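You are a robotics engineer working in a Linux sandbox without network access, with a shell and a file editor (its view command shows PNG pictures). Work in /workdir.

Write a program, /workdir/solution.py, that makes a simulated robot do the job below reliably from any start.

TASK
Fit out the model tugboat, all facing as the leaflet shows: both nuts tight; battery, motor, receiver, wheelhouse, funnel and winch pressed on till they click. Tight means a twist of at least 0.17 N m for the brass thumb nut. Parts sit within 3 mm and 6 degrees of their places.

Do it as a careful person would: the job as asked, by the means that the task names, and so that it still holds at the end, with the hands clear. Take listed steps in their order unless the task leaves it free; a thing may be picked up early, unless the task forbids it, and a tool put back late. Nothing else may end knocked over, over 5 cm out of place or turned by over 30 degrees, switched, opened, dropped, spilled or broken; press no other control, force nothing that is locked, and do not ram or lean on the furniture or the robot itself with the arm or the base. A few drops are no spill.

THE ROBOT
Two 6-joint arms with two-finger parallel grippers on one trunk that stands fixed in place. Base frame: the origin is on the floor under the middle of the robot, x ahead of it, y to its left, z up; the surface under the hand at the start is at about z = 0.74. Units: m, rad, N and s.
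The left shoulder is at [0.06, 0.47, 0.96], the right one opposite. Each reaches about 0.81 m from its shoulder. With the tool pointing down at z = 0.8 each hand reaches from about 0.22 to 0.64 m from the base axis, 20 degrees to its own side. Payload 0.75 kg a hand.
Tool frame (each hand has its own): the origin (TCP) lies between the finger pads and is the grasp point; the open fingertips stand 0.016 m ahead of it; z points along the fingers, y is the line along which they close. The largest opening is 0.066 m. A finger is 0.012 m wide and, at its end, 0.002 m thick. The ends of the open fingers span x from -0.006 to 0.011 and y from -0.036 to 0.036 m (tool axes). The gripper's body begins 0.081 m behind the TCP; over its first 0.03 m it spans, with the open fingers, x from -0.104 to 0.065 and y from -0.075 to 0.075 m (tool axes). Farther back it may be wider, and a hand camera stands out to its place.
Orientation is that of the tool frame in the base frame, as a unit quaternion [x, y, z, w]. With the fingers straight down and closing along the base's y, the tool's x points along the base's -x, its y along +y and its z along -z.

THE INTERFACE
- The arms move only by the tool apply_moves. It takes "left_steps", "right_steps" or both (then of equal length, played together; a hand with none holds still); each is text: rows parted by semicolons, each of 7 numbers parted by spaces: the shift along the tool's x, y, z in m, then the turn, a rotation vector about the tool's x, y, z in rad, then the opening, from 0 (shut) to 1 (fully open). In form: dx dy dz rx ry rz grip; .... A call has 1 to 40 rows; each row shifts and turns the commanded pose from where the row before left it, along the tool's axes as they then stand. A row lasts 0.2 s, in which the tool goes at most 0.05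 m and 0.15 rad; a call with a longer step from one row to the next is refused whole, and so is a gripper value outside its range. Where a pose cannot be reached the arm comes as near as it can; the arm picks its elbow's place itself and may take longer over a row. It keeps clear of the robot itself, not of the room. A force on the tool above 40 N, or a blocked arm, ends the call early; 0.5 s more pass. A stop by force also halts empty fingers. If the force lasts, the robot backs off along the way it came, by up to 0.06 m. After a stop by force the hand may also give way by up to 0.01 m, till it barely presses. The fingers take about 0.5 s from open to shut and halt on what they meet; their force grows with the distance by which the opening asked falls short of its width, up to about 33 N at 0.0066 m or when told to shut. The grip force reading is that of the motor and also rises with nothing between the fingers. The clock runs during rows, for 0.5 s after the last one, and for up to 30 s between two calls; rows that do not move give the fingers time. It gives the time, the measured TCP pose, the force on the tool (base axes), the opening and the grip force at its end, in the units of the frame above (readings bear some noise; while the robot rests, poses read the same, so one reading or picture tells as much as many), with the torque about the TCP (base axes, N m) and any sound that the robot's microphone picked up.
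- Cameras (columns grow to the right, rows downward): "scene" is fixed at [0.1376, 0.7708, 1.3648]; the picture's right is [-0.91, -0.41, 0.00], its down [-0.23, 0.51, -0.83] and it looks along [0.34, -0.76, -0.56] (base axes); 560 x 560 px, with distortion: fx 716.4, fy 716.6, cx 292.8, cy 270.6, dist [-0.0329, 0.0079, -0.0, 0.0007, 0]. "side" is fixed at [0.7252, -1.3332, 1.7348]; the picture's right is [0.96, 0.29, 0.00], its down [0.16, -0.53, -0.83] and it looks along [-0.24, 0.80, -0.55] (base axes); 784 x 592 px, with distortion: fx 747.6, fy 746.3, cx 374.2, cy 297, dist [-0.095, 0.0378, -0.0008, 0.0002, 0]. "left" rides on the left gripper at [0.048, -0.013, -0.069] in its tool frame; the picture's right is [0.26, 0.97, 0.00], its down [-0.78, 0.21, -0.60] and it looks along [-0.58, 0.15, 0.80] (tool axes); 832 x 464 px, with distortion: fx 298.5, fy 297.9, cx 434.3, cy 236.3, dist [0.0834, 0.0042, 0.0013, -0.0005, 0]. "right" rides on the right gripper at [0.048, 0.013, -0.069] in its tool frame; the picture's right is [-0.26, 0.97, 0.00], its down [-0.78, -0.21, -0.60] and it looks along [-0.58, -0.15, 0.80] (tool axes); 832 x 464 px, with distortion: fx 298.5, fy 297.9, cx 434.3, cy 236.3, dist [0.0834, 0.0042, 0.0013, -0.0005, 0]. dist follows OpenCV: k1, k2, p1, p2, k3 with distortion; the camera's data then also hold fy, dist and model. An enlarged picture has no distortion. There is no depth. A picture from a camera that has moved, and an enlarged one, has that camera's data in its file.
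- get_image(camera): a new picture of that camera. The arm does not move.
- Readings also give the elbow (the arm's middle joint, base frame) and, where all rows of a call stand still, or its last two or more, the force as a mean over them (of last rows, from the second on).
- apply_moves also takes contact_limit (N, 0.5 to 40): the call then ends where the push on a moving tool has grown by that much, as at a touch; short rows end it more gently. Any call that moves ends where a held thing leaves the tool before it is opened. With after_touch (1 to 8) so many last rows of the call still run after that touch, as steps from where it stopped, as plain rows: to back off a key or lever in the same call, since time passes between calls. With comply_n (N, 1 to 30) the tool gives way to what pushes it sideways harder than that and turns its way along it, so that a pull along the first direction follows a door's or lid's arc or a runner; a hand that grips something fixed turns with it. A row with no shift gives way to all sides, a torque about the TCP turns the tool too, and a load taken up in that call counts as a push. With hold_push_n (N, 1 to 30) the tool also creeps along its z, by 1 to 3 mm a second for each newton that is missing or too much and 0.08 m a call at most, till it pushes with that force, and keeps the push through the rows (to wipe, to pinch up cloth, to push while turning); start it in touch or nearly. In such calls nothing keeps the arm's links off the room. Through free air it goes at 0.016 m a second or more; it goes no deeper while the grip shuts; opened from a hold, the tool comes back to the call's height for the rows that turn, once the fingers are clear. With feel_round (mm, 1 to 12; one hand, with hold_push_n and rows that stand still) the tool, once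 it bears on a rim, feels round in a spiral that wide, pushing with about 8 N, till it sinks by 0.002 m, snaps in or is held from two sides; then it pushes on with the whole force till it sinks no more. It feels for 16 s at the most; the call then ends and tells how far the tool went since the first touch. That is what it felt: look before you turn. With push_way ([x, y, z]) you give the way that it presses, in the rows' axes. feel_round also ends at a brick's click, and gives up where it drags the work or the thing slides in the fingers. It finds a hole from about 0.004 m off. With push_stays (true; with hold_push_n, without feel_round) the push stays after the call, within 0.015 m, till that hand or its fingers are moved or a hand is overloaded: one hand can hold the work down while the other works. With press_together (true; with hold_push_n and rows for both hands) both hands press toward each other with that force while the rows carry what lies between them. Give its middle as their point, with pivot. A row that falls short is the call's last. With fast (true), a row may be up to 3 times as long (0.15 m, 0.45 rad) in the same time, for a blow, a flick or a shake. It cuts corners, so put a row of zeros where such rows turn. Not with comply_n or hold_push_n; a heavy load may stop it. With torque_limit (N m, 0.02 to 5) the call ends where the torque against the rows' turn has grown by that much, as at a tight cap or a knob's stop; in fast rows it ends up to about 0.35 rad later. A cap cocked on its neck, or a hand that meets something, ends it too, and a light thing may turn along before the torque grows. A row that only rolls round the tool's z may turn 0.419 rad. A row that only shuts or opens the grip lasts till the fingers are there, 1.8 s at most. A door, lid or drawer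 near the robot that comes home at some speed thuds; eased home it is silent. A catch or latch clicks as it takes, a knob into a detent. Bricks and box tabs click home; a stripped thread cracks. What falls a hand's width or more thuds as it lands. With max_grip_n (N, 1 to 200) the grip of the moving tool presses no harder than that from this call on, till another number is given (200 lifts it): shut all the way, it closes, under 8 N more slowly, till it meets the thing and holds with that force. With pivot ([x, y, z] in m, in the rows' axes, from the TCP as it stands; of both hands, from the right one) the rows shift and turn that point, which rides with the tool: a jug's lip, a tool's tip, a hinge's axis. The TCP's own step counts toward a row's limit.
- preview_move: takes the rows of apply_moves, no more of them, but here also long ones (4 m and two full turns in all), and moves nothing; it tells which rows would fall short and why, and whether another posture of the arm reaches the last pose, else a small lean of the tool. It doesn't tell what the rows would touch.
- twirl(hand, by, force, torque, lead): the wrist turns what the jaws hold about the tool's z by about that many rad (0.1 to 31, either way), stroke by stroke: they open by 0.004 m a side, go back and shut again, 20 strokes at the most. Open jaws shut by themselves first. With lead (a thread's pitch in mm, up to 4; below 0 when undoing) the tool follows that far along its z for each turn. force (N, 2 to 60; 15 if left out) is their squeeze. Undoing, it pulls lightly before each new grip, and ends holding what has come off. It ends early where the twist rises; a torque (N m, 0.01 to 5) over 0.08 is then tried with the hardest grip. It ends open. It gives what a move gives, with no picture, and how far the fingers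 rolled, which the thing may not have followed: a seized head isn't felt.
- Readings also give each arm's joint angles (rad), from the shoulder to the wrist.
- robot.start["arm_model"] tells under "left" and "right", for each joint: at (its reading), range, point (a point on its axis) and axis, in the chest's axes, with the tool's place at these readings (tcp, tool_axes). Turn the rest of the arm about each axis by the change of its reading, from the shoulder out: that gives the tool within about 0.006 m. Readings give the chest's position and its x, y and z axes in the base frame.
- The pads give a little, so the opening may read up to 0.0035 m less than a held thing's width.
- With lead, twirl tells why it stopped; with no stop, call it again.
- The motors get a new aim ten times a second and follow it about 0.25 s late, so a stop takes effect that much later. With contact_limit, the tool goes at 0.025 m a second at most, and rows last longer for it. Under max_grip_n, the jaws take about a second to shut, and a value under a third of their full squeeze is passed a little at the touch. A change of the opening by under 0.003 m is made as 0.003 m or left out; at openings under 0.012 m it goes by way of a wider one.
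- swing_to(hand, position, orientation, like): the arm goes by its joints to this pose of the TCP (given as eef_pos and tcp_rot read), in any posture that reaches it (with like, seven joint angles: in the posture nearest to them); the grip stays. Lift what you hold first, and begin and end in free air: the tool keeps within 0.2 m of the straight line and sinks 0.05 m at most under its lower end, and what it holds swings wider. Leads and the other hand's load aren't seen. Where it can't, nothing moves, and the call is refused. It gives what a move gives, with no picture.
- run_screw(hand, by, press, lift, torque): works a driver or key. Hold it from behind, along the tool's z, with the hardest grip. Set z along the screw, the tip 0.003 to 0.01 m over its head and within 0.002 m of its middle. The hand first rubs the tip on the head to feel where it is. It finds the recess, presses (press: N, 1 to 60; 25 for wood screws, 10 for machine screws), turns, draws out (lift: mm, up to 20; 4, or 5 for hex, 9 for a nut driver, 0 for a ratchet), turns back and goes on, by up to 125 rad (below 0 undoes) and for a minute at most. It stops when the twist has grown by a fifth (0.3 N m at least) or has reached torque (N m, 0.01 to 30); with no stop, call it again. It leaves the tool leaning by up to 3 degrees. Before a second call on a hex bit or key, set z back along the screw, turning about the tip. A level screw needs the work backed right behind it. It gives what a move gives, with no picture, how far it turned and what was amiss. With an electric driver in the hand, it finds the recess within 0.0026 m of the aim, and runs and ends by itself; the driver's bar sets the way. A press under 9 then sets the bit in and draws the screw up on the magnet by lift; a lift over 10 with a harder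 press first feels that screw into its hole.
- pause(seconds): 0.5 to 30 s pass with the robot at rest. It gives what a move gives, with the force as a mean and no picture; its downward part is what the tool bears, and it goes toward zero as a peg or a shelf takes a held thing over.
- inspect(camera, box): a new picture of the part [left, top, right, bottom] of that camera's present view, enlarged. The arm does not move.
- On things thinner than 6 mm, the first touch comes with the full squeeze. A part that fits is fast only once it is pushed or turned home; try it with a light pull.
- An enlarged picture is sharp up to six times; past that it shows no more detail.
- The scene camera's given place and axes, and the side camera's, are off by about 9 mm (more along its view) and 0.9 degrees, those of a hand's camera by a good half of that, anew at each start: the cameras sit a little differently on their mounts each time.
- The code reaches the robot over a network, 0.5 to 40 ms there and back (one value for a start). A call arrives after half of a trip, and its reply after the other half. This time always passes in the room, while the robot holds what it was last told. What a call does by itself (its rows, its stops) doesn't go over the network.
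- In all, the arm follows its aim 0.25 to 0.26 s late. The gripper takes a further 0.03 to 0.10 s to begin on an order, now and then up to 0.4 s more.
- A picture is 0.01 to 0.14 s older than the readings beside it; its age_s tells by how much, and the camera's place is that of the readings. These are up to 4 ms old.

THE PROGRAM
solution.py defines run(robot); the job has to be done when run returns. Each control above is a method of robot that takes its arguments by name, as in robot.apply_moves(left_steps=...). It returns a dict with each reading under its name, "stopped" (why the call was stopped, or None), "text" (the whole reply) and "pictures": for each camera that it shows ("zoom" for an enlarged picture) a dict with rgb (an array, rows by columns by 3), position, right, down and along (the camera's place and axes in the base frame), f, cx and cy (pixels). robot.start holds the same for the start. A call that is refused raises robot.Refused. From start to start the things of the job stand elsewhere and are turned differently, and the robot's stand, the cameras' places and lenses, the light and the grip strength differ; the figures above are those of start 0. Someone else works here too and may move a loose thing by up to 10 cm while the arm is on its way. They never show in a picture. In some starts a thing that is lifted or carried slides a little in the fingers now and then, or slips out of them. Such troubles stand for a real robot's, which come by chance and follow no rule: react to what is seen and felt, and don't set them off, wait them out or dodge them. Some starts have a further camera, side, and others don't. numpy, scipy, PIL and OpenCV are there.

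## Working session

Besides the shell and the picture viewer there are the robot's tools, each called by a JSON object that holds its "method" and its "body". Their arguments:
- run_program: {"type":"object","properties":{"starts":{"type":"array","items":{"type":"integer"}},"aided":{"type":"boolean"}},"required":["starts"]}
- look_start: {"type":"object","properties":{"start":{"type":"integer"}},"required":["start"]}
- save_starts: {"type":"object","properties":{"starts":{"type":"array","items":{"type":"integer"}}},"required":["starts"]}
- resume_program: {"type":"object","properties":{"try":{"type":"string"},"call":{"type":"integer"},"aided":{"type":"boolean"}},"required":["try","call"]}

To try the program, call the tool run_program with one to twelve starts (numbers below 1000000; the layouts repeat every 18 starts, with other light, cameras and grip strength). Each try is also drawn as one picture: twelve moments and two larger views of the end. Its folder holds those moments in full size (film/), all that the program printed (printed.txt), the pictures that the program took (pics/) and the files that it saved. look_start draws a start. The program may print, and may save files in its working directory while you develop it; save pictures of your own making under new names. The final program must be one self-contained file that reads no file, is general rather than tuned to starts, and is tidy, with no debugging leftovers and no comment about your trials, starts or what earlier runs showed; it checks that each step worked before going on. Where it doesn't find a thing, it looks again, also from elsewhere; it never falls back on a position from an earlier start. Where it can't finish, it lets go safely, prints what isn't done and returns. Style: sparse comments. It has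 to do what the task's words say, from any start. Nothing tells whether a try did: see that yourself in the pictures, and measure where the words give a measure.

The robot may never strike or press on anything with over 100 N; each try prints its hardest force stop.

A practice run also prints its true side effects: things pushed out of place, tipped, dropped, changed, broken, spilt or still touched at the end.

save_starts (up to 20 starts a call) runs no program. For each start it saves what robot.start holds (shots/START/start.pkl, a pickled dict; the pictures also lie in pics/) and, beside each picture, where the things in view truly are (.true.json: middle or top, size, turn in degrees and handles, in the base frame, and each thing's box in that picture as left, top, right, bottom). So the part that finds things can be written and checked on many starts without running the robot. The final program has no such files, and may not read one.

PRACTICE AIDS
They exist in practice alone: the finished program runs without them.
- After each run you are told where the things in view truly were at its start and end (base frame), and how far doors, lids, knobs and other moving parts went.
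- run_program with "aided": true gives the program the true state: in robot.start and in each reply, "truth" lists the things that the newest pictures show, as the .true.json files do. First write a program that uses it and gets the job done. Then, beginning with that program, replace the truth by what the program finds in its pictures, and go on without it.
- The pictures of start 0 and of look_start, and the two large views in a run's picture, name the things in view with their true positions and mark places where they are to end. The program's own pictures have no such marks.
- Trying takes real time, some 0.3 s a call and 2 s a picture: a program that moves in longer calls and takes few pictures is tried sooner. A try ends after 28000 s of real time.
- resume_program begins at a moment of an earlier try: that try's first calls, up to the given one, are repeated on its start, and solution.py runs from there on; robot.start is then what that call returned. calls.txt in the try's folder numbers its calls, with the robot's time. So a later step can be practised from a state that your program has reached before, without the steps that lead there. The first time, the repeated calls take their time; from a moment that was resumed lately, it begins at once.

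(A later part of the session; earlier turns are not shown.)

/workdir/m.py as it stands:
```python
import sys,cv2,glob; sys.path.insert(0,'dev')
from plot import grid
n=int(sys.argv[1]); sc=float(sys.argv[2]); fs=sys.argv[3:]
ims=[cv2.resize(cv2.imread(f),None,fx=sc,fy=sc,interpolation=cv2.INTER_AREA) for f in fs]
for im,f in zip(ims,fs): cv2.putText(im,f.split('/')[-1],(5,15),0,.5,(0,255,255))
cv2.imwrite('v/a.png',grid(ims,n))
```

{"method": "run_program", "body": {"starts": [112,113,115,116,117,118,119,132]}}

```text
start 112: the program ran to its end; ended at 1450 s after 714 calls; force stops 0; side effects: none; picture: runs/055_start112/film.png
truly, at the start (base frame, m): open tugboat hull middle [0.483, 0.145, 0.788], turned -89.0 degrees; green tugboat deck middle [0.314, 0.12, 0.754], turned -96.0 degrees; blue rudder servo middle [0.577, -0.003, 0.754], turned -99.0 degrees; ballast bar middle [0.495, -0.08, 0.748], turned -131.0 degrees; ballast bar middle [0.59, 0.07, 0.748], turned -133.0 degrees; yellow battery pack middle [0.485, 0.38, 0.754], turned -109.0 degrees; drive motor middle [0.591, 0.203, 0.755], turned 117.0 degrees; red radio receiver middle [0.422, 0.349, 0.748], turned 94.0 degrees; brass thumb nut middle [0.307, -0.163, 0.748], turned -49.0 degrees; brass thumb nut middle [0.592, -0.123, 0.748], turned 141.0 degrees; white wheelhouse middle [0.299, 0.364, 0.762], turned -95.0 degrees; orange funnel middle [0.591, -0.066, 0.761], turned -119.0 degrees; towing winch middle [0.567, -0.244, 0.753], turned -166.0 degrees; capstan drum middle [0.443, -0.29, 0.778], turned -90.0 degrees; tugboat leaflet middle [0.775, 0.205, 0.873], turned -88.0 degrees; planked capstan base middle [0.453, -0.45, 0.798], turned -90.0 degrees
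truly, at the end (base frame, m): open tugboat hull middle [0.382, 0.142, 0.788], turned -87.0 degrees; green tugboat deck middle [0.383, 0.141, 0.836], turned -87.0 degrees; blue rudder servo middle [0.407, 0.043, 0.792], turned -87.0 degrees; ballast bar middle [0.347, 0.164, 0.786], turned 93.0 degrees; ballast bar middle [0.415, 0.167, 0.786], turned -87.0 degrees; drive motor middle [0.384, 0.094, 0.793], turned -87.0 degrees; red radio receiver middle [0.378, 0.228, 0.786], turned 93.0 degrees; brass thumb nut middle [0.388, 0.012, 0.834], turned -78.0 degrees; brass thumb nut middle [0.377, 0.262, 0.834], turned -177.0 degrees; white wheelhouse middle [0.381, 0.188, 0.866], turned -87.0 degrees; orange funnel middle [0.383, 0.134, 0.865], turned 109.0 degrees; towing winch middle [0.385, 0.088, 0.857], turned -87.0 degrees; brass crown nut middle [0.313, -0.48, 0.748], turned 90.0 degrees; planked capstan base middle [0.453, -0.45, 0.798], turned -90.0 degrees; capstan bar middle [0.348, -0.675, 0.757], turned -88.0 degrees; capstan bar middle [0.39, -0.675, 0.757], turned -93.0 degrees
The tugboat is fitted out.

start 113: the program ran to its end; ended at 1608 s after 806 calls; force stops 0; side effects: none; picture: runs/055_start113/film.png
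truly, at the start (base frame, m): open tugboat hull middle [0.474, 0.096, 0.788], turned -94.0 degrees; green tugboat deck middle [0.299, 0.121, 0.754], turned -90.0 degrees; blue rudder servo middle [0.365, -0.274, 0.754], turned -8.0 degrees; ballast bar middle [0.617, -0.105, 0.748], turned 56.0 degrees; ballast bar middle [0.584, -0.02, 0.748], turned -73.0 degrees; yellow battery pack middle [0.607, 0.152, 0.754], turned -121.0 degrees; drive motor middle [0.524, 0.364, 0.755], turned -67.0 degrees; red radio receiver middle [0.615, 0.331, 0.748], turned -11.0 degrees; brass thumb nut middle [0.563, -0.231, 0.748], turned -55.0 degrees; brass thumb nut middle [0.335, -0.135, 0.748], turned -30.0 degrees; white wheelhouse middle [0.391, 0.352, 0.762], turned -69.0 degrees; orange funnel middle [0.269, -0.159, 0.761], turned 133.0 degrees; towing winch middle [0.518, -0.132, 0.753], turned 74.0 degrees; capstan drum middle [0.443, -0.34, 0.778], turned -90.0 degrees
truly, at the end (base frame, m): open tugboat hull middle [0.358, 0.095, 0.788], turned -89.0 degrees; green tugboat deck middle [0.358, 0.094, 0.836], turned -89.0 degrees; blue rudder servo middle [0.38, -0.004, 0.792], turned -89.0 degrees; ballast bar middle [0.392, 0.119, 0.786], turned 91.0 degrees; ballast bar middle [0.324, 0.118, 0.786], turned 91.0 degrees; yellow battery pack middle [0.358, 0.128, 0.793], turned -89.0 degrees; drive motor middle [0.359, 0.047, 0.793], turned -89.0 degrees; red radio receiver middle [0.357, 0.182, 0.786], turned 91.0 degrees; brass thumb nut middle [0.36, -0.034, 0.834], turned 156.0 degrees; brass thumb nut middle [0.357, 0.216, 0.834], turned 34.0 degrees; white wheelhouse middle [0.357, 0.141, 0.866], turned -89.0 degrees; orange funnel middle [0.358, 0.087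, 0.865], turned -110.0 degrees; towing winch middle [0.359, 0.041, 0.857], turned 91.0 degrees; brass crown nut middle [0.313, -0.53, 0.748], turned 90.0 degrees; planked capstan base middle [0.453, -0.5, 0.798], turned -90.0 degrees; capstan drum middle [0.443, -0.34, 0.778], turned -90.0 degrees
Trying again: the fingers missed the thumb nut
The tugboat is fitted out.

start 115: the program ran to its end; ended at 1465 s after 722 calls; force stops 0; side effects: none; picture: runs/055_start115/film.png
truly, at the start (base frame, m): open tugboat hull middle [0.534, 0.239, 0.788], turned 84.0 degrees; green tugboat deck middle [0.311, 0.162, 0.754], turned -90.0 degrees; blue rudder servo middle [0.509, -0.255, 0.754], turned -79.0 degrees; ballast bar middle [0.502, -0.117, 0.748], turned 2.0 degrees; ballast bar middle [0.416, 0.189, 0.748], turned 117.0 degrees; yellow battery pack middle [0.415, 0.339, 0.754], turned -120.0 degrees; drive motor middle [0.507, 0.452, 0.755], turned 59.0 degrees; red radio receiver middle [0.244, 0.375, 0.748], turned 143.0 degrees; brass thumb nut middle [0.451, -0.014, 0.748], turned 142.0 degrees; brass thumb nut middle [0.576, 0.029, 0.748], turned 145.0 degrees; white wheelhouse middle [0.352, 0.421, 0.762], turned -110.0 degrees; orange funnel middle [0.409, 0.041, 0.761], turned 59.0 degrees; towing winch middle [0.302, -0.097, 0.753], turned -101.0 degrees; capstan drum middle [0.443, -0.29, 0.778], turned -90.0 degrees; tugboat leaflet middle [0.741, 0.087, 0.873], turned -95.0 degrees
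truly, at the end (base frame, m): open tugboat hull middle [0.504, 0.24, 0.788], turned 88.0 degrees; green tugboat deck middle [0.505, 0.24, 0.836], turned 88.0 degrees; blue rudder servo middle [0.489, 0.341, 0.792], turned 87.0 degrees; ballast bar middle [0.537, 0.216, 0.786], turned 87.0 degrees; ballast bar middle [0.47, 0.218, 0.786], turned -92.0 degrees; yellow battery pack middle [0.503, 0.208, 0.793], turned 88.0 degrees; drive motor middle [0.506, 0.288, 0.793], turned 87.0 degrees; red radio receiver middle [0.501, 0.154, 0.786], turned -92.0 degrees; brass thumb nut middle [0.499, 0.12, 0.834], turned 88.0 degrees; brass thumb nut middle [0.51, 0.37, 0.834], turned -163.0 degrees; white wheelhouse middle [0.503, 0.193, 0.866], turned 88.0 degrees; orange funnel middle [0.505, 0.247, 0.865], turned 31.0 degrees; towing winch middle [0.507, 0.293, 0.857], turned -93.0 degrees; brass crown nut middle [0.313, -0.48, 0.748], turned 90.0 degrees; planked capstan base middle [0.453, -0.45, 0.798], turned -90.0 degrees; capstan bar middle [0.348, -0.675, 0.757], turned -88.0 degrees
Trying again: the ballast bar sits badly in the fingers
Trying again: the deck slipped out of the fingers
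The tugboat is fitted out.

start 116: the program ran to its end; ended at 1654 s after 805 calls; force stops 0; side effects: none; picture: runs/055_start116/film.png
truly, at the start (base frame, m): open tugboat hull middle [0.476, 0.198, 0.788], turned -97.0 degrees; green tugboat deck middle [0.314, 0.127, 0.754], turned -88.0 degrees; blue rudder servo middle [0.34, -0.093, 0.754], turned 9.0 degrees; ballast bar middle [0.455, 0.001, 0.748], turned 14.0 degrees; ballast bar middle [0.35, -0.176, 0.748], turned 59.0 degrees; yellow battery pack middle [0.55, 0.413, 0.754], turned -42.0 degrees; drive motor middle [0.611, 0.062, 0.755], turned 175.0 degrees; red radio receiver middle [0.362, 0.418, 0.748], turned 43.0 degrees; brass thumb nut middle [0.435, -0.104, 0.748], turned -127.0 degrees; brass thumb nut middle [0.59, -0.18, 0.748], turned -145.0 degrees; white wheelhouse middle [0.294, 0.348, 0.762], turned 66.0 degrees; orange funnel middle [0.62, -0.02, 0.761], turned -111.0 degrees; towing winch middle [0.445, -0.049, 0.753], turned -57.0 degrees; capstan drum middle [0.443, -0.29, 0.778], turned -90.0 degrees; planked capstan base middle [0.453, -0.45, 0.798], turned -90.0 degrees; brass crown nut middle [0.313, -0.48, 0.748], turned 90.0 degrees
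truly, at the end (base frame, m): open tugboat hull middle [0.47, 0.2, 0.788], turned -96.0 degrees; green tugboat deck middle [0.471, 0.201, 0.836], turned -96.0 degrees; blue rudder servo middle [0.479, 0.099, 0.792], turned -96.0 degrees; ballast bar middle [0.507, 0.22, 0.786], turned 84.0 degrees; ballast bar middle [0.439, 0.227, 0.786], turned 84.0 degrees; yellow battery pack middle [0.474, 0.233, 0.793], turned -96.0 degrees; drive motor middle [0.465, 0.153, 0.793], turned -96.0 degrees; red radio receiver middle [0.48, 0.286, 0.786], turned 84.0 degrees; brass thumb nut middle [0.483, 0.32, 0.834], turned 165.0 degrees; brass thumb nut middle [0.456, 0.072, 0.834], turned -39.0 degrees; white wheelhouse middle [0.476, 0.247, 0.866], turned -96.0 degrees; orange funnel middle [0.47, 0.194, 0.865], turned 153.0 degrees; towing winch middle [0.465, 0.148, 0.857], turned -96.0 degrees; brass crown nut middle [0.313, -0.48, 0.748], turned 90.0 degrees; capstan bar middle [0.348, -0.675, 0.757], turned -88.0 degrees; planked capstan base middle [0.453, -0.45, 0.798], turned -90.0 degrees
Trying again: the deck slipped out of the fingers
Trying again: the wheelhouse sits badly in the fingers
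The tugboat is fitted out.

start 117: the program ran to its end; ended at 1365 s after 649 calls; force stops 0; side effects: none; picture: runs/055_start117/film.png
truly, at the start (base frame, m): open tugboat hull middle [0.47, -0.06, 0.788], turned -91.0 degrees; green tugboat deck middle [0.296, -0.069, 0.754], turned -88.0 degrees; blue rudder servo middle [0.283, -0.298, 0.754], turned 17.0 degrees; ballast bar middle [0.449, -0.301, 0.748], turned 49.0 degrees; ballast bar middle [0.349, -0.351, 0.748], turned 159.0 degrees; yellow battery pack middle [0.372, 0.206, 0.754], turned 106.0 degrees; drive motor middle [0.463, 0.168, 0.755], turned -158.0 degrees; red radio receiver middle [0.272, 0.192, 0.748], turned -170.0 degrees; brass thumb nut middle [0.454, -0.404, 0.748], turned 151.0 degrees; brass thumb nut middle [0.6, -0.292, 0.748], turned -151.0 degrees; white wheelhouse middle [0.598, 0.023, 0.762], turned -84.0 degrees; orange funnel middle [0.286, -0.411, 0.761], turned 67.0 degrees; towing winch middle [0.621, -0.137, 0.753], turned -159.0 degrees; capstan drum middle [0.443, -0.49, 0.778], turned -90.0 degrees
truly, at the end (base frame, m): open tugboat hull middle [0.381, -0.066, 0.788], turned -90.0 degrees; green tugboat deck middle [0.382, -0.067, 0.836], turned -90.0 degrees; blue rudder servo middle [0.402, -0.166, 0.792], turned -89.0 degrees; ballast bar middle [0.415, -0.043, 0.786], turned 91.0 degrees; ballast bar middle [0.348, -0.043, 0.786], turned -90.0 degrees; yellow battery pack middle [0.381, -0.034, 0.793], turned -90.0 degrees; drive motor middle [0.382, -0.114, 0.793], turned -89.0 degrees; red radio receiver middle [0.381, 0.02, 0.786], turned -89.0 degrees; brass thumb nut middle [0.382, -0.196, 0.834], turned 129.0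 degrees; brass thumb nut middle [0.38, 0.054, 0.834], turned -152.0 degrees; white wheelhouse middle [0.382, -0.021, 0.866], turned -90.0 degrees; orange funnel middle [0.382, -0.075, 0.865], turned -18.0 degrees; towing winch middle [0.383, -0.121, 0.857], turned -89.0 degrees; capstan drum middle [0.443, -0.49, 0.778], turned -90.0 degrees; brass crown nut middle [0.313, -0.68, 0.748], turned 90.0 degrees; planked capstan base middle [0.453, -0.65, 0.798], turned -90.0 degrees
Trying again: the receiver is not where it was
The tugboat is fitted out.

start 118: the program ran to its end; ended at 1414 s after 681 calls; force stops 0; side effects: none; picture: runs/055_start118/film.png
truly, at the start (base frame, m): open tugboat hull middle [0.454, 0.152, 0.788], turned -88.0 degrees; green tugboat deck middle [0.289, 0.181, 0.754], turned -90.0 degrees; blue rudder servo middle [0.313, -0.032, 0.754], turned -65.0 degrees; ballast bar middle [0.584, 0.06, 0.748], turned -15.0 degrees; ballast bar middle [0.463, -0.089, 0.748], turned -67.0 degrees; yellow battery pack middle [0.422, 0.355, 0.754], turned 173.0 degrees; drive motor middle [0.562, 0.374, 0.755], turned 89.0 degrees; red radio receiver middle [0.553, 0.236, 0.748], turned 16.0 degrees; brass thumb nut middle [0.366, -0.136, 0.748], turned -109.0 degrees; brass thumb nut middle [0.559, -0.026, 0.748], turned 146.0 degrees; white wheelhouse middle [0.37, 0.418, 0.762], turned 1.0 degrees; orange funnel middle [0.623, -0.101, 0.761], turned -48.0 degrees; towing winch middle [0.577, -0.166, 0.753], turned 24.0 degrees; capstan drum middle [0.443, -0.29, 0.778], turned -90.0 degrees; planked capstan base middle [0.453, -0.45, 0.798], turned -90.0 degrees
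truly, at the end (base frame, m): open tugboat hull middle [0.371, 0.162, 0.788], turned -82.0 degrees; green tugboat deck middle [0.371, 0.163, 0.836], turned -82.0 degrees; blue rudder servo middle [0.404, 0.066, 0.792], turned -82.0 degrees; ballast bar middle [0.402, 0.19, 0.786], turned 97.0 degrees; ballast bar middle [0.335, 0.181, 0.786], turned -82.0 degrees; yellow battery pack middle [0.367, 0.194, 0.793], turned -83.0 degrees; drive motor middle [0.378, 0.114, 0.793], turned -82.0 degrees; red radio receiver middle [0.36, 0.248, 0.786], turned 97.0 degrees; brass thumb nut middle [0.388, 0.034, 0.834], turned -122.0 degrees; brass thumb nut middle [0.356, 0.281, 0.834], turned -143.0 degrees; white wheelhouse middle [0.365, 0.209, 0.866], turned -82.0 degrees; orange funnel middle [0.372, 0.155, 0.865], turned 173.0 degrees; towing winch middle [0.378, 0.11, 0.857], turned 98.0 degrees; brass crown nut middle [0.313, -0.48, 0.748], turned 90.0 degrees; capstan bar middle [0.348, -0.675, 0.757], turned -88.0 degrees; planked capstan base middle [0.453, -0.45, 0.798], turned -90.0 degrees
Trying again: the winch is not where it was
The tugboat is fitted out.

start 119: the program ran to its end; ended at 1381 s after 672 calls; force stops 0; side effects: none; picture: runs/055_start119/film.png
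truly, at the start (base frame, m): open tugboat hull middle [0.453, 0.032, 0.788], turned -86.0 degrees; green tugboat deck middle [0.288, 0.078, 0.754], turned -88.0 degrees; blue rudder servo middle [0.279, -0.219, 0.754], turned 12.0 degrees; ballast bar middle [0.626, -0.293, 0.748], turned -156.0 degrees; ballast bar middle [0.421, -0.233, 0.748], turned 50.0 degrees; yellow battery pack middle [0.61, 0.107, 0.754], turned 1.0 degrees; drive motor middle [0.53, 0.244, 0.755], turned 10.0 degrees; red radio receiver middle [0.426, 0.281, 0.748], turned 156.0 degrees; brass thumb nut middle [0.355, -0.229, 0.748], turned 143.0 degrees; brass thumb nut middle [0.485, -0.277, 0.748], turned -141.0 degrees; white wheelhouse middle [0.306, 0.348, 0.762], turned -83.0 degrees; orange funnel middle [0.559, -0.138, 0.761], turned 176.0 degrees; towing winch middle [0.562, 0.184, 0.753], turned -150.0 degrees; capstan drum middle [0.443, -0.39, 0.778], turned -90.0 degrees
truly, at the end (base frame, m): open tugboat hull middle [0.39, 0.038, 0.788], turned -83.0 degrees; green tugboat deck middle [0.391, 0.038, 0.836], turned -83.0 degrees; blue rudder servo middle [0.423, -0.058, 0.792], turned -83.0 degrees; ballast bar middle [0.421, 0.066, 0.786], turned -83.0 degrees; ballast bar middle [0.354, 0.057, 0.786], turned 97.0 degrees; yellow battery pack middle [0.386, 0.07, 0.793], turned -83.0 degrees; drive motor middle [0.396, -0.009, 0.793], turned -82.0 degrees; red radio receiver middle [0.379, 0.124, 0.786], turned 97.0 degrees; brass thumb nut middle [0.374, 0.158, 0.834], turned 73.0 degrees; brass thumb nut middle [0.407, -0.09, 0.834], turned -139.0 degrees; white wheelhouse middle [0.385, 0.084, 0.866], turned -83.0 degrees; orange funnel middle [0.392, 0.03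, 0.865], turned -127.0 degrees; towing winch middle [0.398, -0.015, 0.857], turned 97.0 degrees; brass crown nut middle [0.313, -0.58, 0.748], turned 90.0 degrees; capstan drum middle [0.443, -0.39, 0.778], turned -90.0 degrees; planked capstan base middle [0.453, -0.55, 0.798], turned -90.0 degrees
The tugboat is fitted out.

start 132: the program ran to its end; ended at 671 s after 331 calls; force stops 8, the hardest at 48 N; side effects: tg servo is still touched; tg hull is still touched; picture: runs/055_start132/film.png
truly, at the start (base frame, m): open tugboat hull middle [0.451, 0.183, 0.788], turned 89.0 degrees; green tugboat deck middle [0.301, 0.186, 0.754], turned -92.0 degrees; blue rudder servo middle [0.563, -0.081, 0.754], turned 61.0 degrees; ballast bar middle [0.462, -0.142, 0.748], turned 9.0 degrees; ballast bar middle [0.541, -0.025, 0.748], turned 56.0 degrees; yellow battery pack middle [0.618, 0.174, 0.754], turned 78.0 degrees; drive motor middle [0.569, 0.258, 0.755], turned 30.0 degrees; red radio receiver middle [0.648, 0.427, 0.748], turned -126.0 degrees; brass thumb nut middle [0.502, -0.239, 0.748], turned 6.0 degrees; brass thumb nut middle [0.583, 0.115, 0.748], turned 172.0 degrees; white wheelhouse middle [0.273, 0.436, 0.762], turned -95.0 degrees; orange funnel middle [0.604, -0.011, 0.761], turned 98.0 degrees; towing winch middle [0.365, -0.076, 0.753], turned 96.0 degrees; capstan drum middle [0.443, -0.29, 0.778], turned -90.0 degrees
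truly, at the end (base frame, m): open tugboat hull middle [0.434, 0.165, 0.788], turned 95.0 degrees; green tugboat deck middle [0.301, 0.186, 0.754], turned -92.0 degrees; blue rudder servo middle [0.427, 0.064, 0.799], turned 34.0 degrees; ballast bar middle [0.403, 0.139, 0.786], turned -85.0 degrees; ballast bar middle [0.47, 0.145, 0.786], turned 95.0 degrees; yellow battery pack middle [0.437, 0.132, 0.793], turned 95.0 degrees; drive motor middle [0.43, 0.212, 0.793], turned 95.0 degrees; red radio receiver middle [0.648, 0.427, 0.748], turned -126.0 degrees; brass thumb nut middle [0.502, -0.239, 0.748], turned 6.0 degrees; brass thumb nut middle [0.583, 0.115, 0.748], turned 172.0 degrees; white wheelhouse middle [0.273, 0.436, 0.762], turned -95.0 degrees; orange funnel middle [0.604, -0.011, 0.761], turned 98.0 degrees; towing winch middle [0.365, -0.076, 0.753], turned 96.0 degrees; brass crown nut middle [0.313, -0.48, 0.748], turned 90.0 degrees; capstan bar middle [0.348, -0.675, 0.757], turned -88.0 degrees; planked capstan base middle [0.453, -0.45, 0.798], turned -90.0 degrees
Trying again: the battery slipped out of the fingers
Trying again: no grasp on the battery leads on
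Trying again: no grasp on the battery leads on
Trying again: the hull is not where it was
Trying again: the hand is held up on its way
Trying again: the hand is held up on its way
Trying again: the hand is held up on its way
Trying again: the hand is held up on its way
Trying again: the hand is held up on its way
Stopped: the servo could not be fitted: the hand is held up on its way
Not fitted: servo, receiver, deck, thumb nut, thumb nut, wheelhouse, funnel, winch
```

View /workdir/runs/055_start132/film.png

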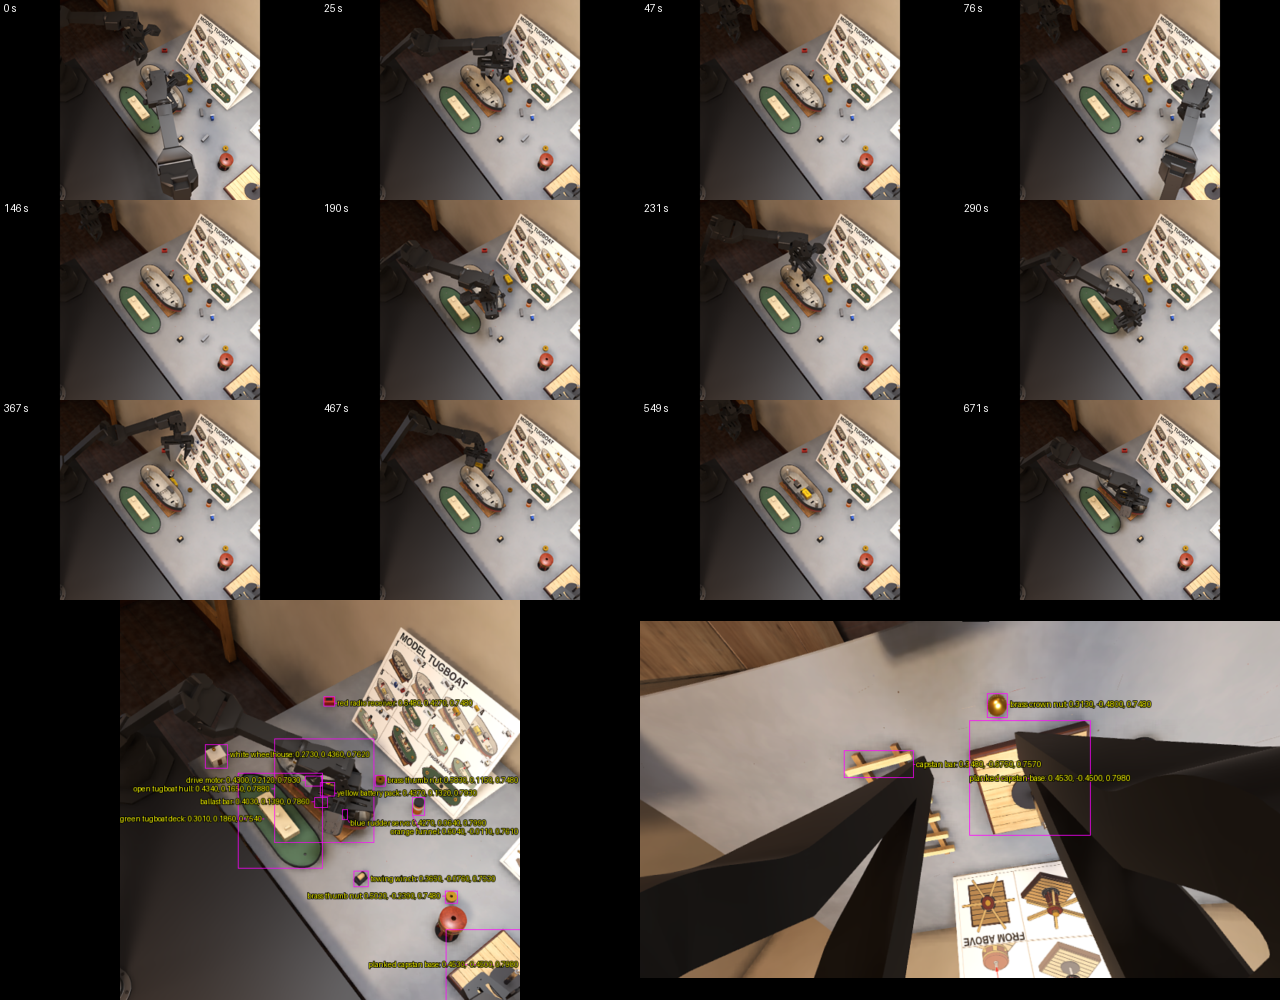

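```bash
cd /workdir; awk '{printf "%s:%s:%s ", $1,$2,substr($4,1,3)}' runs/055_start132/calls.txt | cut -c1-6000 | tr ' ' '\n' | sed -n '130,331p' | tr '\n' ' '; echo; ls runs/055_start132/pics | grep png | tr '\n' ' '; cat dev/full.py; cat src/i_find.py
```

```text
130:302.8:get 131:304.8:app 132:305.9:app 133:307.0:app 134:308.5:app 135:310.2:app 136:311.7:app 137:313.0:app 138:315.1:app 139:315.1:get 140:317.3:app 141:318.1:swi 142:322.4:app 143:322.4:get 144:324.7:app 145:326.0:app 146:327.1:app 147:328.2:app 148:329.3:app 149:330.6:app 150:332.3:app 151:332.3:get 152:335.3:app 153:336.9:app 154:337.6:swi 155:346.2:app 156:346.9:app 157:346.9:get 158:353.2:app 159:353.2:get 160:366.6:app 161:366.6:get 162:366.7:ins 163:373.4:app 164:373.4:get 165:373.4:ins 166:398.9:app 167:400.4:app 168:401.7:app 169:402.8:app 170:403.9:app 171:405.0:app 172:406.1:app 173:407.2:app 174:408.3:app 175:408.3:get 176:411.1:app 177:412.3:app 178:413.4:app 179:414.5:app 180:415.6:app 181:416.7:app 182:417.9:app 183:418.9:app 184:420.1:app 185:421.4:app 186:422.5:app 187:423.6:app 188:424.7:app 189:425.8:app 190:426.9:app 191:428.0:app 192:429.1:app 193:430.4:app 194:432.1:app 195:432.1:get 196:437.5:app 197:438.8:app 198:439.9:app 199:441.0:app 200:442.1:app 201:443.4:app 202:444.8:app 203:446.9:app 204:448.6:app 205:449.4:swi 206:458.1:app 207:461.0:app 208:461.0:get 209:463.3:app 210:464.6:app 211:465.7:app 212:466.8:app 213:467.9:app 214:469.2:app 215:470.9:app 216:470.9:get 217:475.1:app 218:475.1:get 219:477.5:app 220:477.5:get 221:479.3:app 222:480.4:app 223:481.5:app 224:483.0:app 225:484.7:app 226:486.4:app 227:488.1:app 228:489.6:app 229:490.9:app 230:493.0:app 231:494.7:app 232:495.4:swi 233:499.3:app 234:499.3:get 235:501.7:app 236:503.0:app 237:504.1:app 238:505.2:app 239:506.3:app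 240:507.6:app 241:509.3:app 242:509.3:get 243:513.5:app 244:513.5:get 245:515.7:app 246:515.7:get 247:517.6:app 248:518.8:app 249:519.9:app 250:521.0:app 251:522.1:app 252:523.2:app 253:524.3:app 254:525.4:app 255:526.9:app 256:528.6:app 257:530.3:app 258:531.8:app 259:533.1:app 260:534.4:app 261:536.5:app 262:543.8:app 263:544.6:swi 264:549.3:app 265:557.2:app 266:557.2:get 267:559.2:app 268:560.5:app 269:561.6:app 270:562.8:app 271:563.9:app 272:565.2:app 273:566.3:app 274:567.4:app 275:568.5:app 276:569.8:app 277:571.5:app 278:571.5:get 279:580.3:app 280:588.8:app 281:590.3:app 282:591.6:app 283:593.0:app 284:594.1:app 285:595.2:app 286:596.5:app 287:597.8:app 288:599.9:app 289:601.8:app 290:602.5:swi 291:611.0:app 292:611.8:app 293:620.1:app 294:620.1:get 295:622.3:app 296:623.6:app 297:624.7:app 298:625.8:app 299:626.9:app 300:628.2:app 301:630.0:app 302:630.0:get 303:634.5:app 304:634.5:get 305:636.8:app 306:636.8:get 307:640.6:app 308:642.0:app 309:642.7:swi 310:644.7:app 311:645.8:app 312:646.6:swi 313:648.4:app 314:649.5:app 315:650.2:swi 316:652.1:app 317:653.2:app 318:654.0:swi 319:655.8:app 320:656.9:app 321:657.7:swi 322:660.0:app 323:660.9:app 324:662.1:app 325:662.8:swi 326:664.9:app 327:665.8:app 328:667.0:app 329:667.7:swi 330:669.8:app 331:671.0:app 
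000_left.png 000_right.png 000_scene.png 000_side.png 006_left.png 009_left.png 011_left.png 014_left.png 017_left.png 019_left.png 022_left.png 024_left.png 027_left.png 029_left.png 033_right.png 036_right.png 038_right.png 041_right.png 044_right.png 046_right.png 049_right.png 051_right.png 054_right.png 056_right.png 061_left.png 065_right.png 073_right.png 091_left.png 099_left.png 101_left.png 103_left.png 113_left.png 119_right.png 127_right.png 143_left.png 151_left.png 154_left.png 156_left.png 166_left.png 171_left.png 179_left.png 186_left.png 188_left.png 191_left.png 192_zoom.png 194_left.png 195_zoom.png 206_left.png 227_left.png 241_left.png 250_left.png 252_left.png 254_left.png 269_left.png 277_left.png 279_left.png 281_left.png 303_right.png 315_right.png 333_left.png 341_left.png 343_left.png 345_left.png import sys; sys.path.insert(0,'/workdir/dev')
from harness import *
import resource
def run(robot):
    openlog(); job=Job(Proxy(robot)); job.prepare(); save(job,'found'); log('mem',resource.getrusage(0).ru_maxrss//1024)
    try: steps(job,KINDS)
    except Trouble as e: log('GAVE UP',e); print('GAVE UP',e)
    job.withdraw(); left=[k.name for k,_ in job.pending()]; log('undone',left,'t',round(time.time()-T0),'mem',resource.getrusage(0).ru_maxrss//1024); print('undone',left)


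# ---------------------------------------------------------------- finding things

def camera(view):
    calibration = view.arm.calibration
    return calibration.tool(view.q) @ calibration.mount


def own_fingers(view):
    return [(fingers(round(view.width, 4)), inv(view.arm.calibration.mount))]


def doubt(view, T, cov):
    """Covariance, in its own axes, of the pose in which the view should show a thing at T."""
    calibration = view.arm.calibration
    J = adjoint(inv(T) @ camera(view))
    slopes = calibration.slopes(view.q)
    return J @ (slopes @ calibration.cov @ slopes.T + SHAKE) @ J.T + cov


def visible(view, P):
    """Where the view shows the points P, and which of them it shows clear of the fingers."""
    if not hasattr(view, 'hidden'):
        uv = np.stack(np.meshgrid(*(np.arange(0, n + 6, 6) for n in view.size)), -1)
        hit = cast(own_fingers(view), view.rays(uv))[3].reshape(uv.shape[:2]) >= 0
        view.hidden = cv2.dilate(hit.astype(np.float32), np.ones((3, 3)))
    X = apply(inv(camera(view)), P)
    uv = view.project(X)
    return uv, view.inside(uv) & (X[..., 2] > 0.02) & (sample(view.hidden, uv / 6) < 0.1)


def plan_grid(step):
    x, y = np.arange(0.12, 0.9, step), np.arange(-0.8, 0.8, step)
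    return np.stack(np.meshgrid(x, y, TABLE, indexing='ij'), -1)[:, :, 0]


def flatten(view, P):
    """The view's tones at the points P of a level plane, and the weight that each deserves."""
    uv, shown = visible(view, P)
    sight = camera(view)[:3, 3] - P
    steep = sight[..., 2] / norm(sight)
    return sample(view.blurred(0.8), uv), shown * (steep > 0.45) * steep ** 4


def greenness(tone, weight):
    green = tone @ np.array([-0.5, 1, -0.5], np.float32)
    return np.clip((green - np.median(green[weight > 0])) / 0.08 - 1, -0.3, 1)


def contrast(tone, weight):
    light = tone.mean(2)
    return np.clip(light - cv2.GaussianBlur(light, (0, 0), 4), -0.3, 0.3)


DECK_PATTERN = greenness, [(inset(OUTLINE, -15), -1), (OUTLINE, 1), (box(-75, 69, -22, 22, 0, 0)[[0, 2, 6, 4], :2], -1)]
HULL_PATTERN = contrast, [(inset(OUTLINE, -2), -1), (inset(OUTLINE, 4.3), 1), (inset(OUTLINE, 11), 0)]


def match(pattern, views, height, foot=0.0, keep=6):
    """Likely poses of a boat-shaped thing whose pattern lies at a height over its foot."""
    feature, shapes = pattern
    step, half = 3 * MM, 64
    P = plan_grid(step) + UP * (foot + height)
    total, weights = 0, 1e-3
    for view in views:
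        tone, weight = flatten(view, P)
        if weight.any():
            total, weights = total + feature(tone, weight) * weight, weights + weight
    image = np.pad(np.broadcast_to(total / weights, P.shape[:2]).astype(np.float32), half)
    found = []
    for yaw in np.arange(0, 360, 3) * DEG:
        template = np.zeros((2 * half + 1, 2 * half + 1), np.uint8) + 128
        for outline, value in shapes:
            corners = outline @ rot(UP * yaw)[:2, :2].T * MM / step + half
            cv2.fillPoly(template, [np.int32(np.round(corners[:, ::-1] * 16))], 128 + 100 * value, cv2.LINE_AA, 4)
        score = cv2.matchTemplate(image, template.astype(np.float32) - 128, cv2.TM_CCORR)
        at = np.unravel_index(score.argmax(), score.shape)
        found.append((score[at], flat(P[at] - UP * height, yaw)))
    peaks = [f for i, f in enumerate(found) if f[0] >= max(found[i - 1][0], found[(i + 1) % len(found)][0])]
    return [T for _, T in sorted(peaks, key=lambda f: -f[0])[:keep]]


def settle(model, views, T, cov, others=()):
    """Fits a model near the pose T (camera's axes), searching as widely as the covariance calls for."""
    view = views[0]
    points = model.points[::len(model.points) // 40 + 1]
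    sigmas = np.linalg.cholesky(cov + 1e-12 * np.eye(6)).T
    uv = view.project(apply(T, points))
    near = view.inside(uv, -50)
    if not near.any():
        return Fit(T, np.zeros((6, 6)))
    moves = np.array([view.project(apply(nudge(T, d), points[near])) - uv[near] for d in sigmas])
    radius = 2.5 * np.sqrt((moves ** 2).sum((0, 2)).mean())
    starts = [T]
    if radius > 10:
        turn = np.sqrt(np.trace(cov[3:, 3:]))
        turns = np.arange(-int(min(2 * turn, 0.25) / 0.05), int(min(2 * turn, 0.25) / 0.05) + 1) * 0.05
        starts += [S for _, S in slide(model, view, T, min(radius, 90), others, turns, sigma=2.5 if radius < 30 else 4)]
    reaches = (6, 4, 3) if radius < 6 else (10, 6, 3) if radius < 30 else (20, 12, 6, 3)
    fits = [fit(model, views, S, cov * 4, others, reaches, prior=T) for S in starts]
    stiffness = np.linalg.inv(cov * 4)
    return max(fits, key=lambda f: f.support * np.sqrt(f.count) / (1 + gap(T, f.T) @ stiffness @ gap(T, f.T) / 40))


def find_fingers(views):
    """Fits the fingers to the mean of one hand's views, in which all else blurs away."""
    view = copy.copy(views[0])
    view.rgb = np.uint8(np.mean([v.rgb for v in views], 0))
    model, mount = fingers(round(view.width, 4)), view.arm.calibration.nominal
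    cov = adjoint(mount) @ spread(7, 7, 7, 0.8, 0.8, 0.8) @ adjoint(mount).T
    starts = [S for d in itertools.product((-5, 5), (-5, 5), (-13, -5, 3, 11))
              for _, S in slide(model, view, inv(mount @ shift(*np.multiply(d, MM))), 60, sigma=4, keep=1)]
    fits = (fit(model, [view], pose(mount[:3, :3].T, S[:3, 3]), cov, (), (20, 12, 6, 3, 3), inv(mount)) for S in starts)
    return max(fits, key=lambda found: found.support)
```

```bash
cd /workdir; P=runs/055_start132/pics; python3 m.py 2 0.8 $P/281_left.png $P/303_right.png $P/333_left.png $P/341_left.png $P/343_left.png $P/345_left.png; cat dev/harness.py
```

```text
from lib import *
import lib,os,json,io
NAMES=dict(bar=BAR,pack=BATTERY,motor=MOTOR,servo=SERVO,receiver=RECEIVER,deck=DECK,nut=NUT,wheelhouse=WHEELHOUSE,funnel=FUNNEL,winch=WINCH,hull=HULL)
SHIFT={'hull':.0044,'deck':.0044,'motor':-.006}
def truth_things(k):
    out={}
    for f in glob.glob(f'/workdir/shots/{k%18}/pics/*.true.json'):
        for t in json.load(open(f))['things']: out[(t['name'],*t['centre'])]=t
    L=[]
    for t in out.values():
        n=t['name'].split()[-1]; T=flat((*t['centre'][:2],.74),t['yaw']*DEG)
        if 'crown' in t['name'] or n not in NAMES:
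            s=np.array(t['size'])*500; L.append(Thing(Kind('other',Model(paint(WOOD,box(-s[0],s[0],-s[1],s[1],0,2*s[2]))),[],0,[]),T)); continue
        L.append(Thing(NAMES[n],T@shift(SHIFT.get(n,0),0,0)))
    return L
def start_no(): return int(os.path.basename(os.getcwd()).split('start')[1].split('_')[0])
class Proxy:
    def __init__(s,robot,n=0): s.robot,s.n,s.start,s.Refused,s.rec=robot,n,robot.start,robot.Refused,[]
    def __getattr__(s,name):
        f=getattr(s.robot,name)
        def call(**k):
            try: s.n+=1; r=f(**k)
            except s.Refused as e: log('  REFUSED',name,e); raise
            extra=[l for l in r.get('text','').split('\n') if 'out of reach' in l or not l.startswith(('left','right','chest','clock','truth','stops so'))] if name not in('get_image','inspect') else []
            if r.get('stopped') or extra: log(f'  #{s.n}',name,{a:b for a,b in k.items() if 'steps' not in a and a not in('position','orientation','push_way')},'|',' '.join(extra)[:400])
            if name=='get_image' and 'truth' in r: s.truth=r['truth']
            return r
        return call
SHARED={f'{k.name}':k for k in NAMES.values()}; SHARED.update({f'm{k.name}':k.model for k in NAMES.values()})
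def save(job,name):
    ids={id(v):k for k,v in SHARED.items()}; ids[id(job.robot)]='robot'
    class P(pickle.Pickler):
        def persistent_id(s,o): return ids.get(id(o))
    for a in job.arms: a.reply={k:v for k,v in a.reply.items() if k!='pictures'}
    job.views=None
    with open(f'{name}.pkl','wb') as f: P(f).dump((job.robot.n,job))
    log('== checkpoint',name,'call',job.robot.n)
def load(path,robot=None):
    px=Proxy(robot) if robot else None
    class U(pickle.Unpickler):
        def persistent_load(s,k): return px if k=='robot' else SHARED[k]
    n,job=U(open(path,'rb')).load()
    if px: px.n=n
    for t in getattr(job,'things',None) or job[0].things:
        if not hasattr(t,'home'): t.home=t.T
    for a in getattr(job,'arms',None) or job[0].arms:
        if not hasattr(a.chain,'zero'): a.chain.limits[4,0]=.2; a.chain.moving=np.arange(7)!=2; a.chain.sense=np.ones(6) if a.side=='right' else np.array([-1,1,1,-1,1,-1.]); a.chain.zero=np.array([0,1.373,.197,0,0,0])
    return job
def openlog(): lib.LOGF[0]=open('log.txt','w')
def aid(job,k):
    L=truth_things(k); H=[t for t in L if t.kind is HULL][0]; off=shift(*(job.hull.T[:3,3]-H.T[:3,3]))
    for t in L:
        if t.kind not in(HULL,DECK): t.T=off@t.T; job.things.append(t)
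def _vget(s): return {k:v for k,v in s.__dict__.items() if k not in('blurs','fields','tone','relative','clutter')}
View.__getstate__=_vget
def _cp(job,name,thing,seat,arm):
    job.now=(thing,seat,arm); save(job,f'{name}_{job.robot.n}')
lib.CHECK[0]=_cp
def true_rel(job,kind):
    L=job.robot.__dict__.get('truth',[]); L=L['things'] if isinstance(L,dict) else L
    H=[t for t in L if t['name'].endswith('hull')]
    if not H: return
    H=flat((*H[0]['centre'][:2],.74),H[0]['yaw']*DEG)@shift(.0044,0,0)
    for t in L:
        n=t['name'].split()[-1]
        if NAMES.get(n) is kind and 'crown' not in t['name']:
            T=inv(H)@flat((*t['centre'][:2],t['foot_top_z'][0]),t['yaw']*DEG)@shift(SHIFT.get(n,0),0,0); s=min(kind.seats,key=lambda s:norm((s-T)[:3,3]))
            if norm((s-T)[:3,3])<.05: log('TRUE',kind.name,fm(gap(s,T))[[0,1,2,5]],'tilt',t['tilt'])
def steps(job,kinds):
    while job.pending() and job.pending()[0][0] in kinds:
        kind,k=job.pending()[0]
        log('=====',kind.name,'call',job.robot.n,'t',round(time.time()-T0)); job.fit(kind,k); true_rel(job,kind); save(job,f'done_{job.robot.n}')
T0=time.time()
def truth_now(job):
    L=job.robot.__dict__.get('truth',[]); return L['things'] if isinstance(L,dict) else L
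def dump(name,obj,job):
    ids={id(v):k for k,v in SHARED.items()}; ids[id(job.robot)]='robot'
    class P(pickle.Pickler):
        def persistent_id(s,o): return ids.get(id(o))
    for a in job.arms: a.reply={k:v for k,v in a.reply.items() if k!='pictures'}
    with open(f'{name}.pkl','wb') as f: P(f).dump((job.robot.n,obj))
def drop(job,thing,p,h,rng):
    """practice only: let a part fall from h over p"""
    pl=job.planner(thing); pass
    poses=shift(*p)@raised(YAWS,h+.03)
    arm,grasp,T=pl.to_table(poses,rng.random(12))
    if not job.approach(arm,thing,grasp): log('off')
    job.take(arm,thing,grasp,pl); job.lift(arm)
    tool=raised(T,-.03)@inv(arm.grip)
    for _ in range(30):
        S=pose(rot(np.r_[(lambda v:v/norm(v))(rng.normal(size=2))*rng.uniform(.65,.95),0])@tool[:3,:3],tool[:3,3])
        if arm.chain.allows(S) and pl.room(S[None],.05,apply(arm.grip,thing.kind.shell))[0]>.003: tool=S; break
    job.carry(arm,tool@arm.grip); thing.T=arm.T@arm.grip; arm.held=None; thing.fallen=True; arm.open(.066); job.robot.pause(seconds=2); arm.rise(.04)
```

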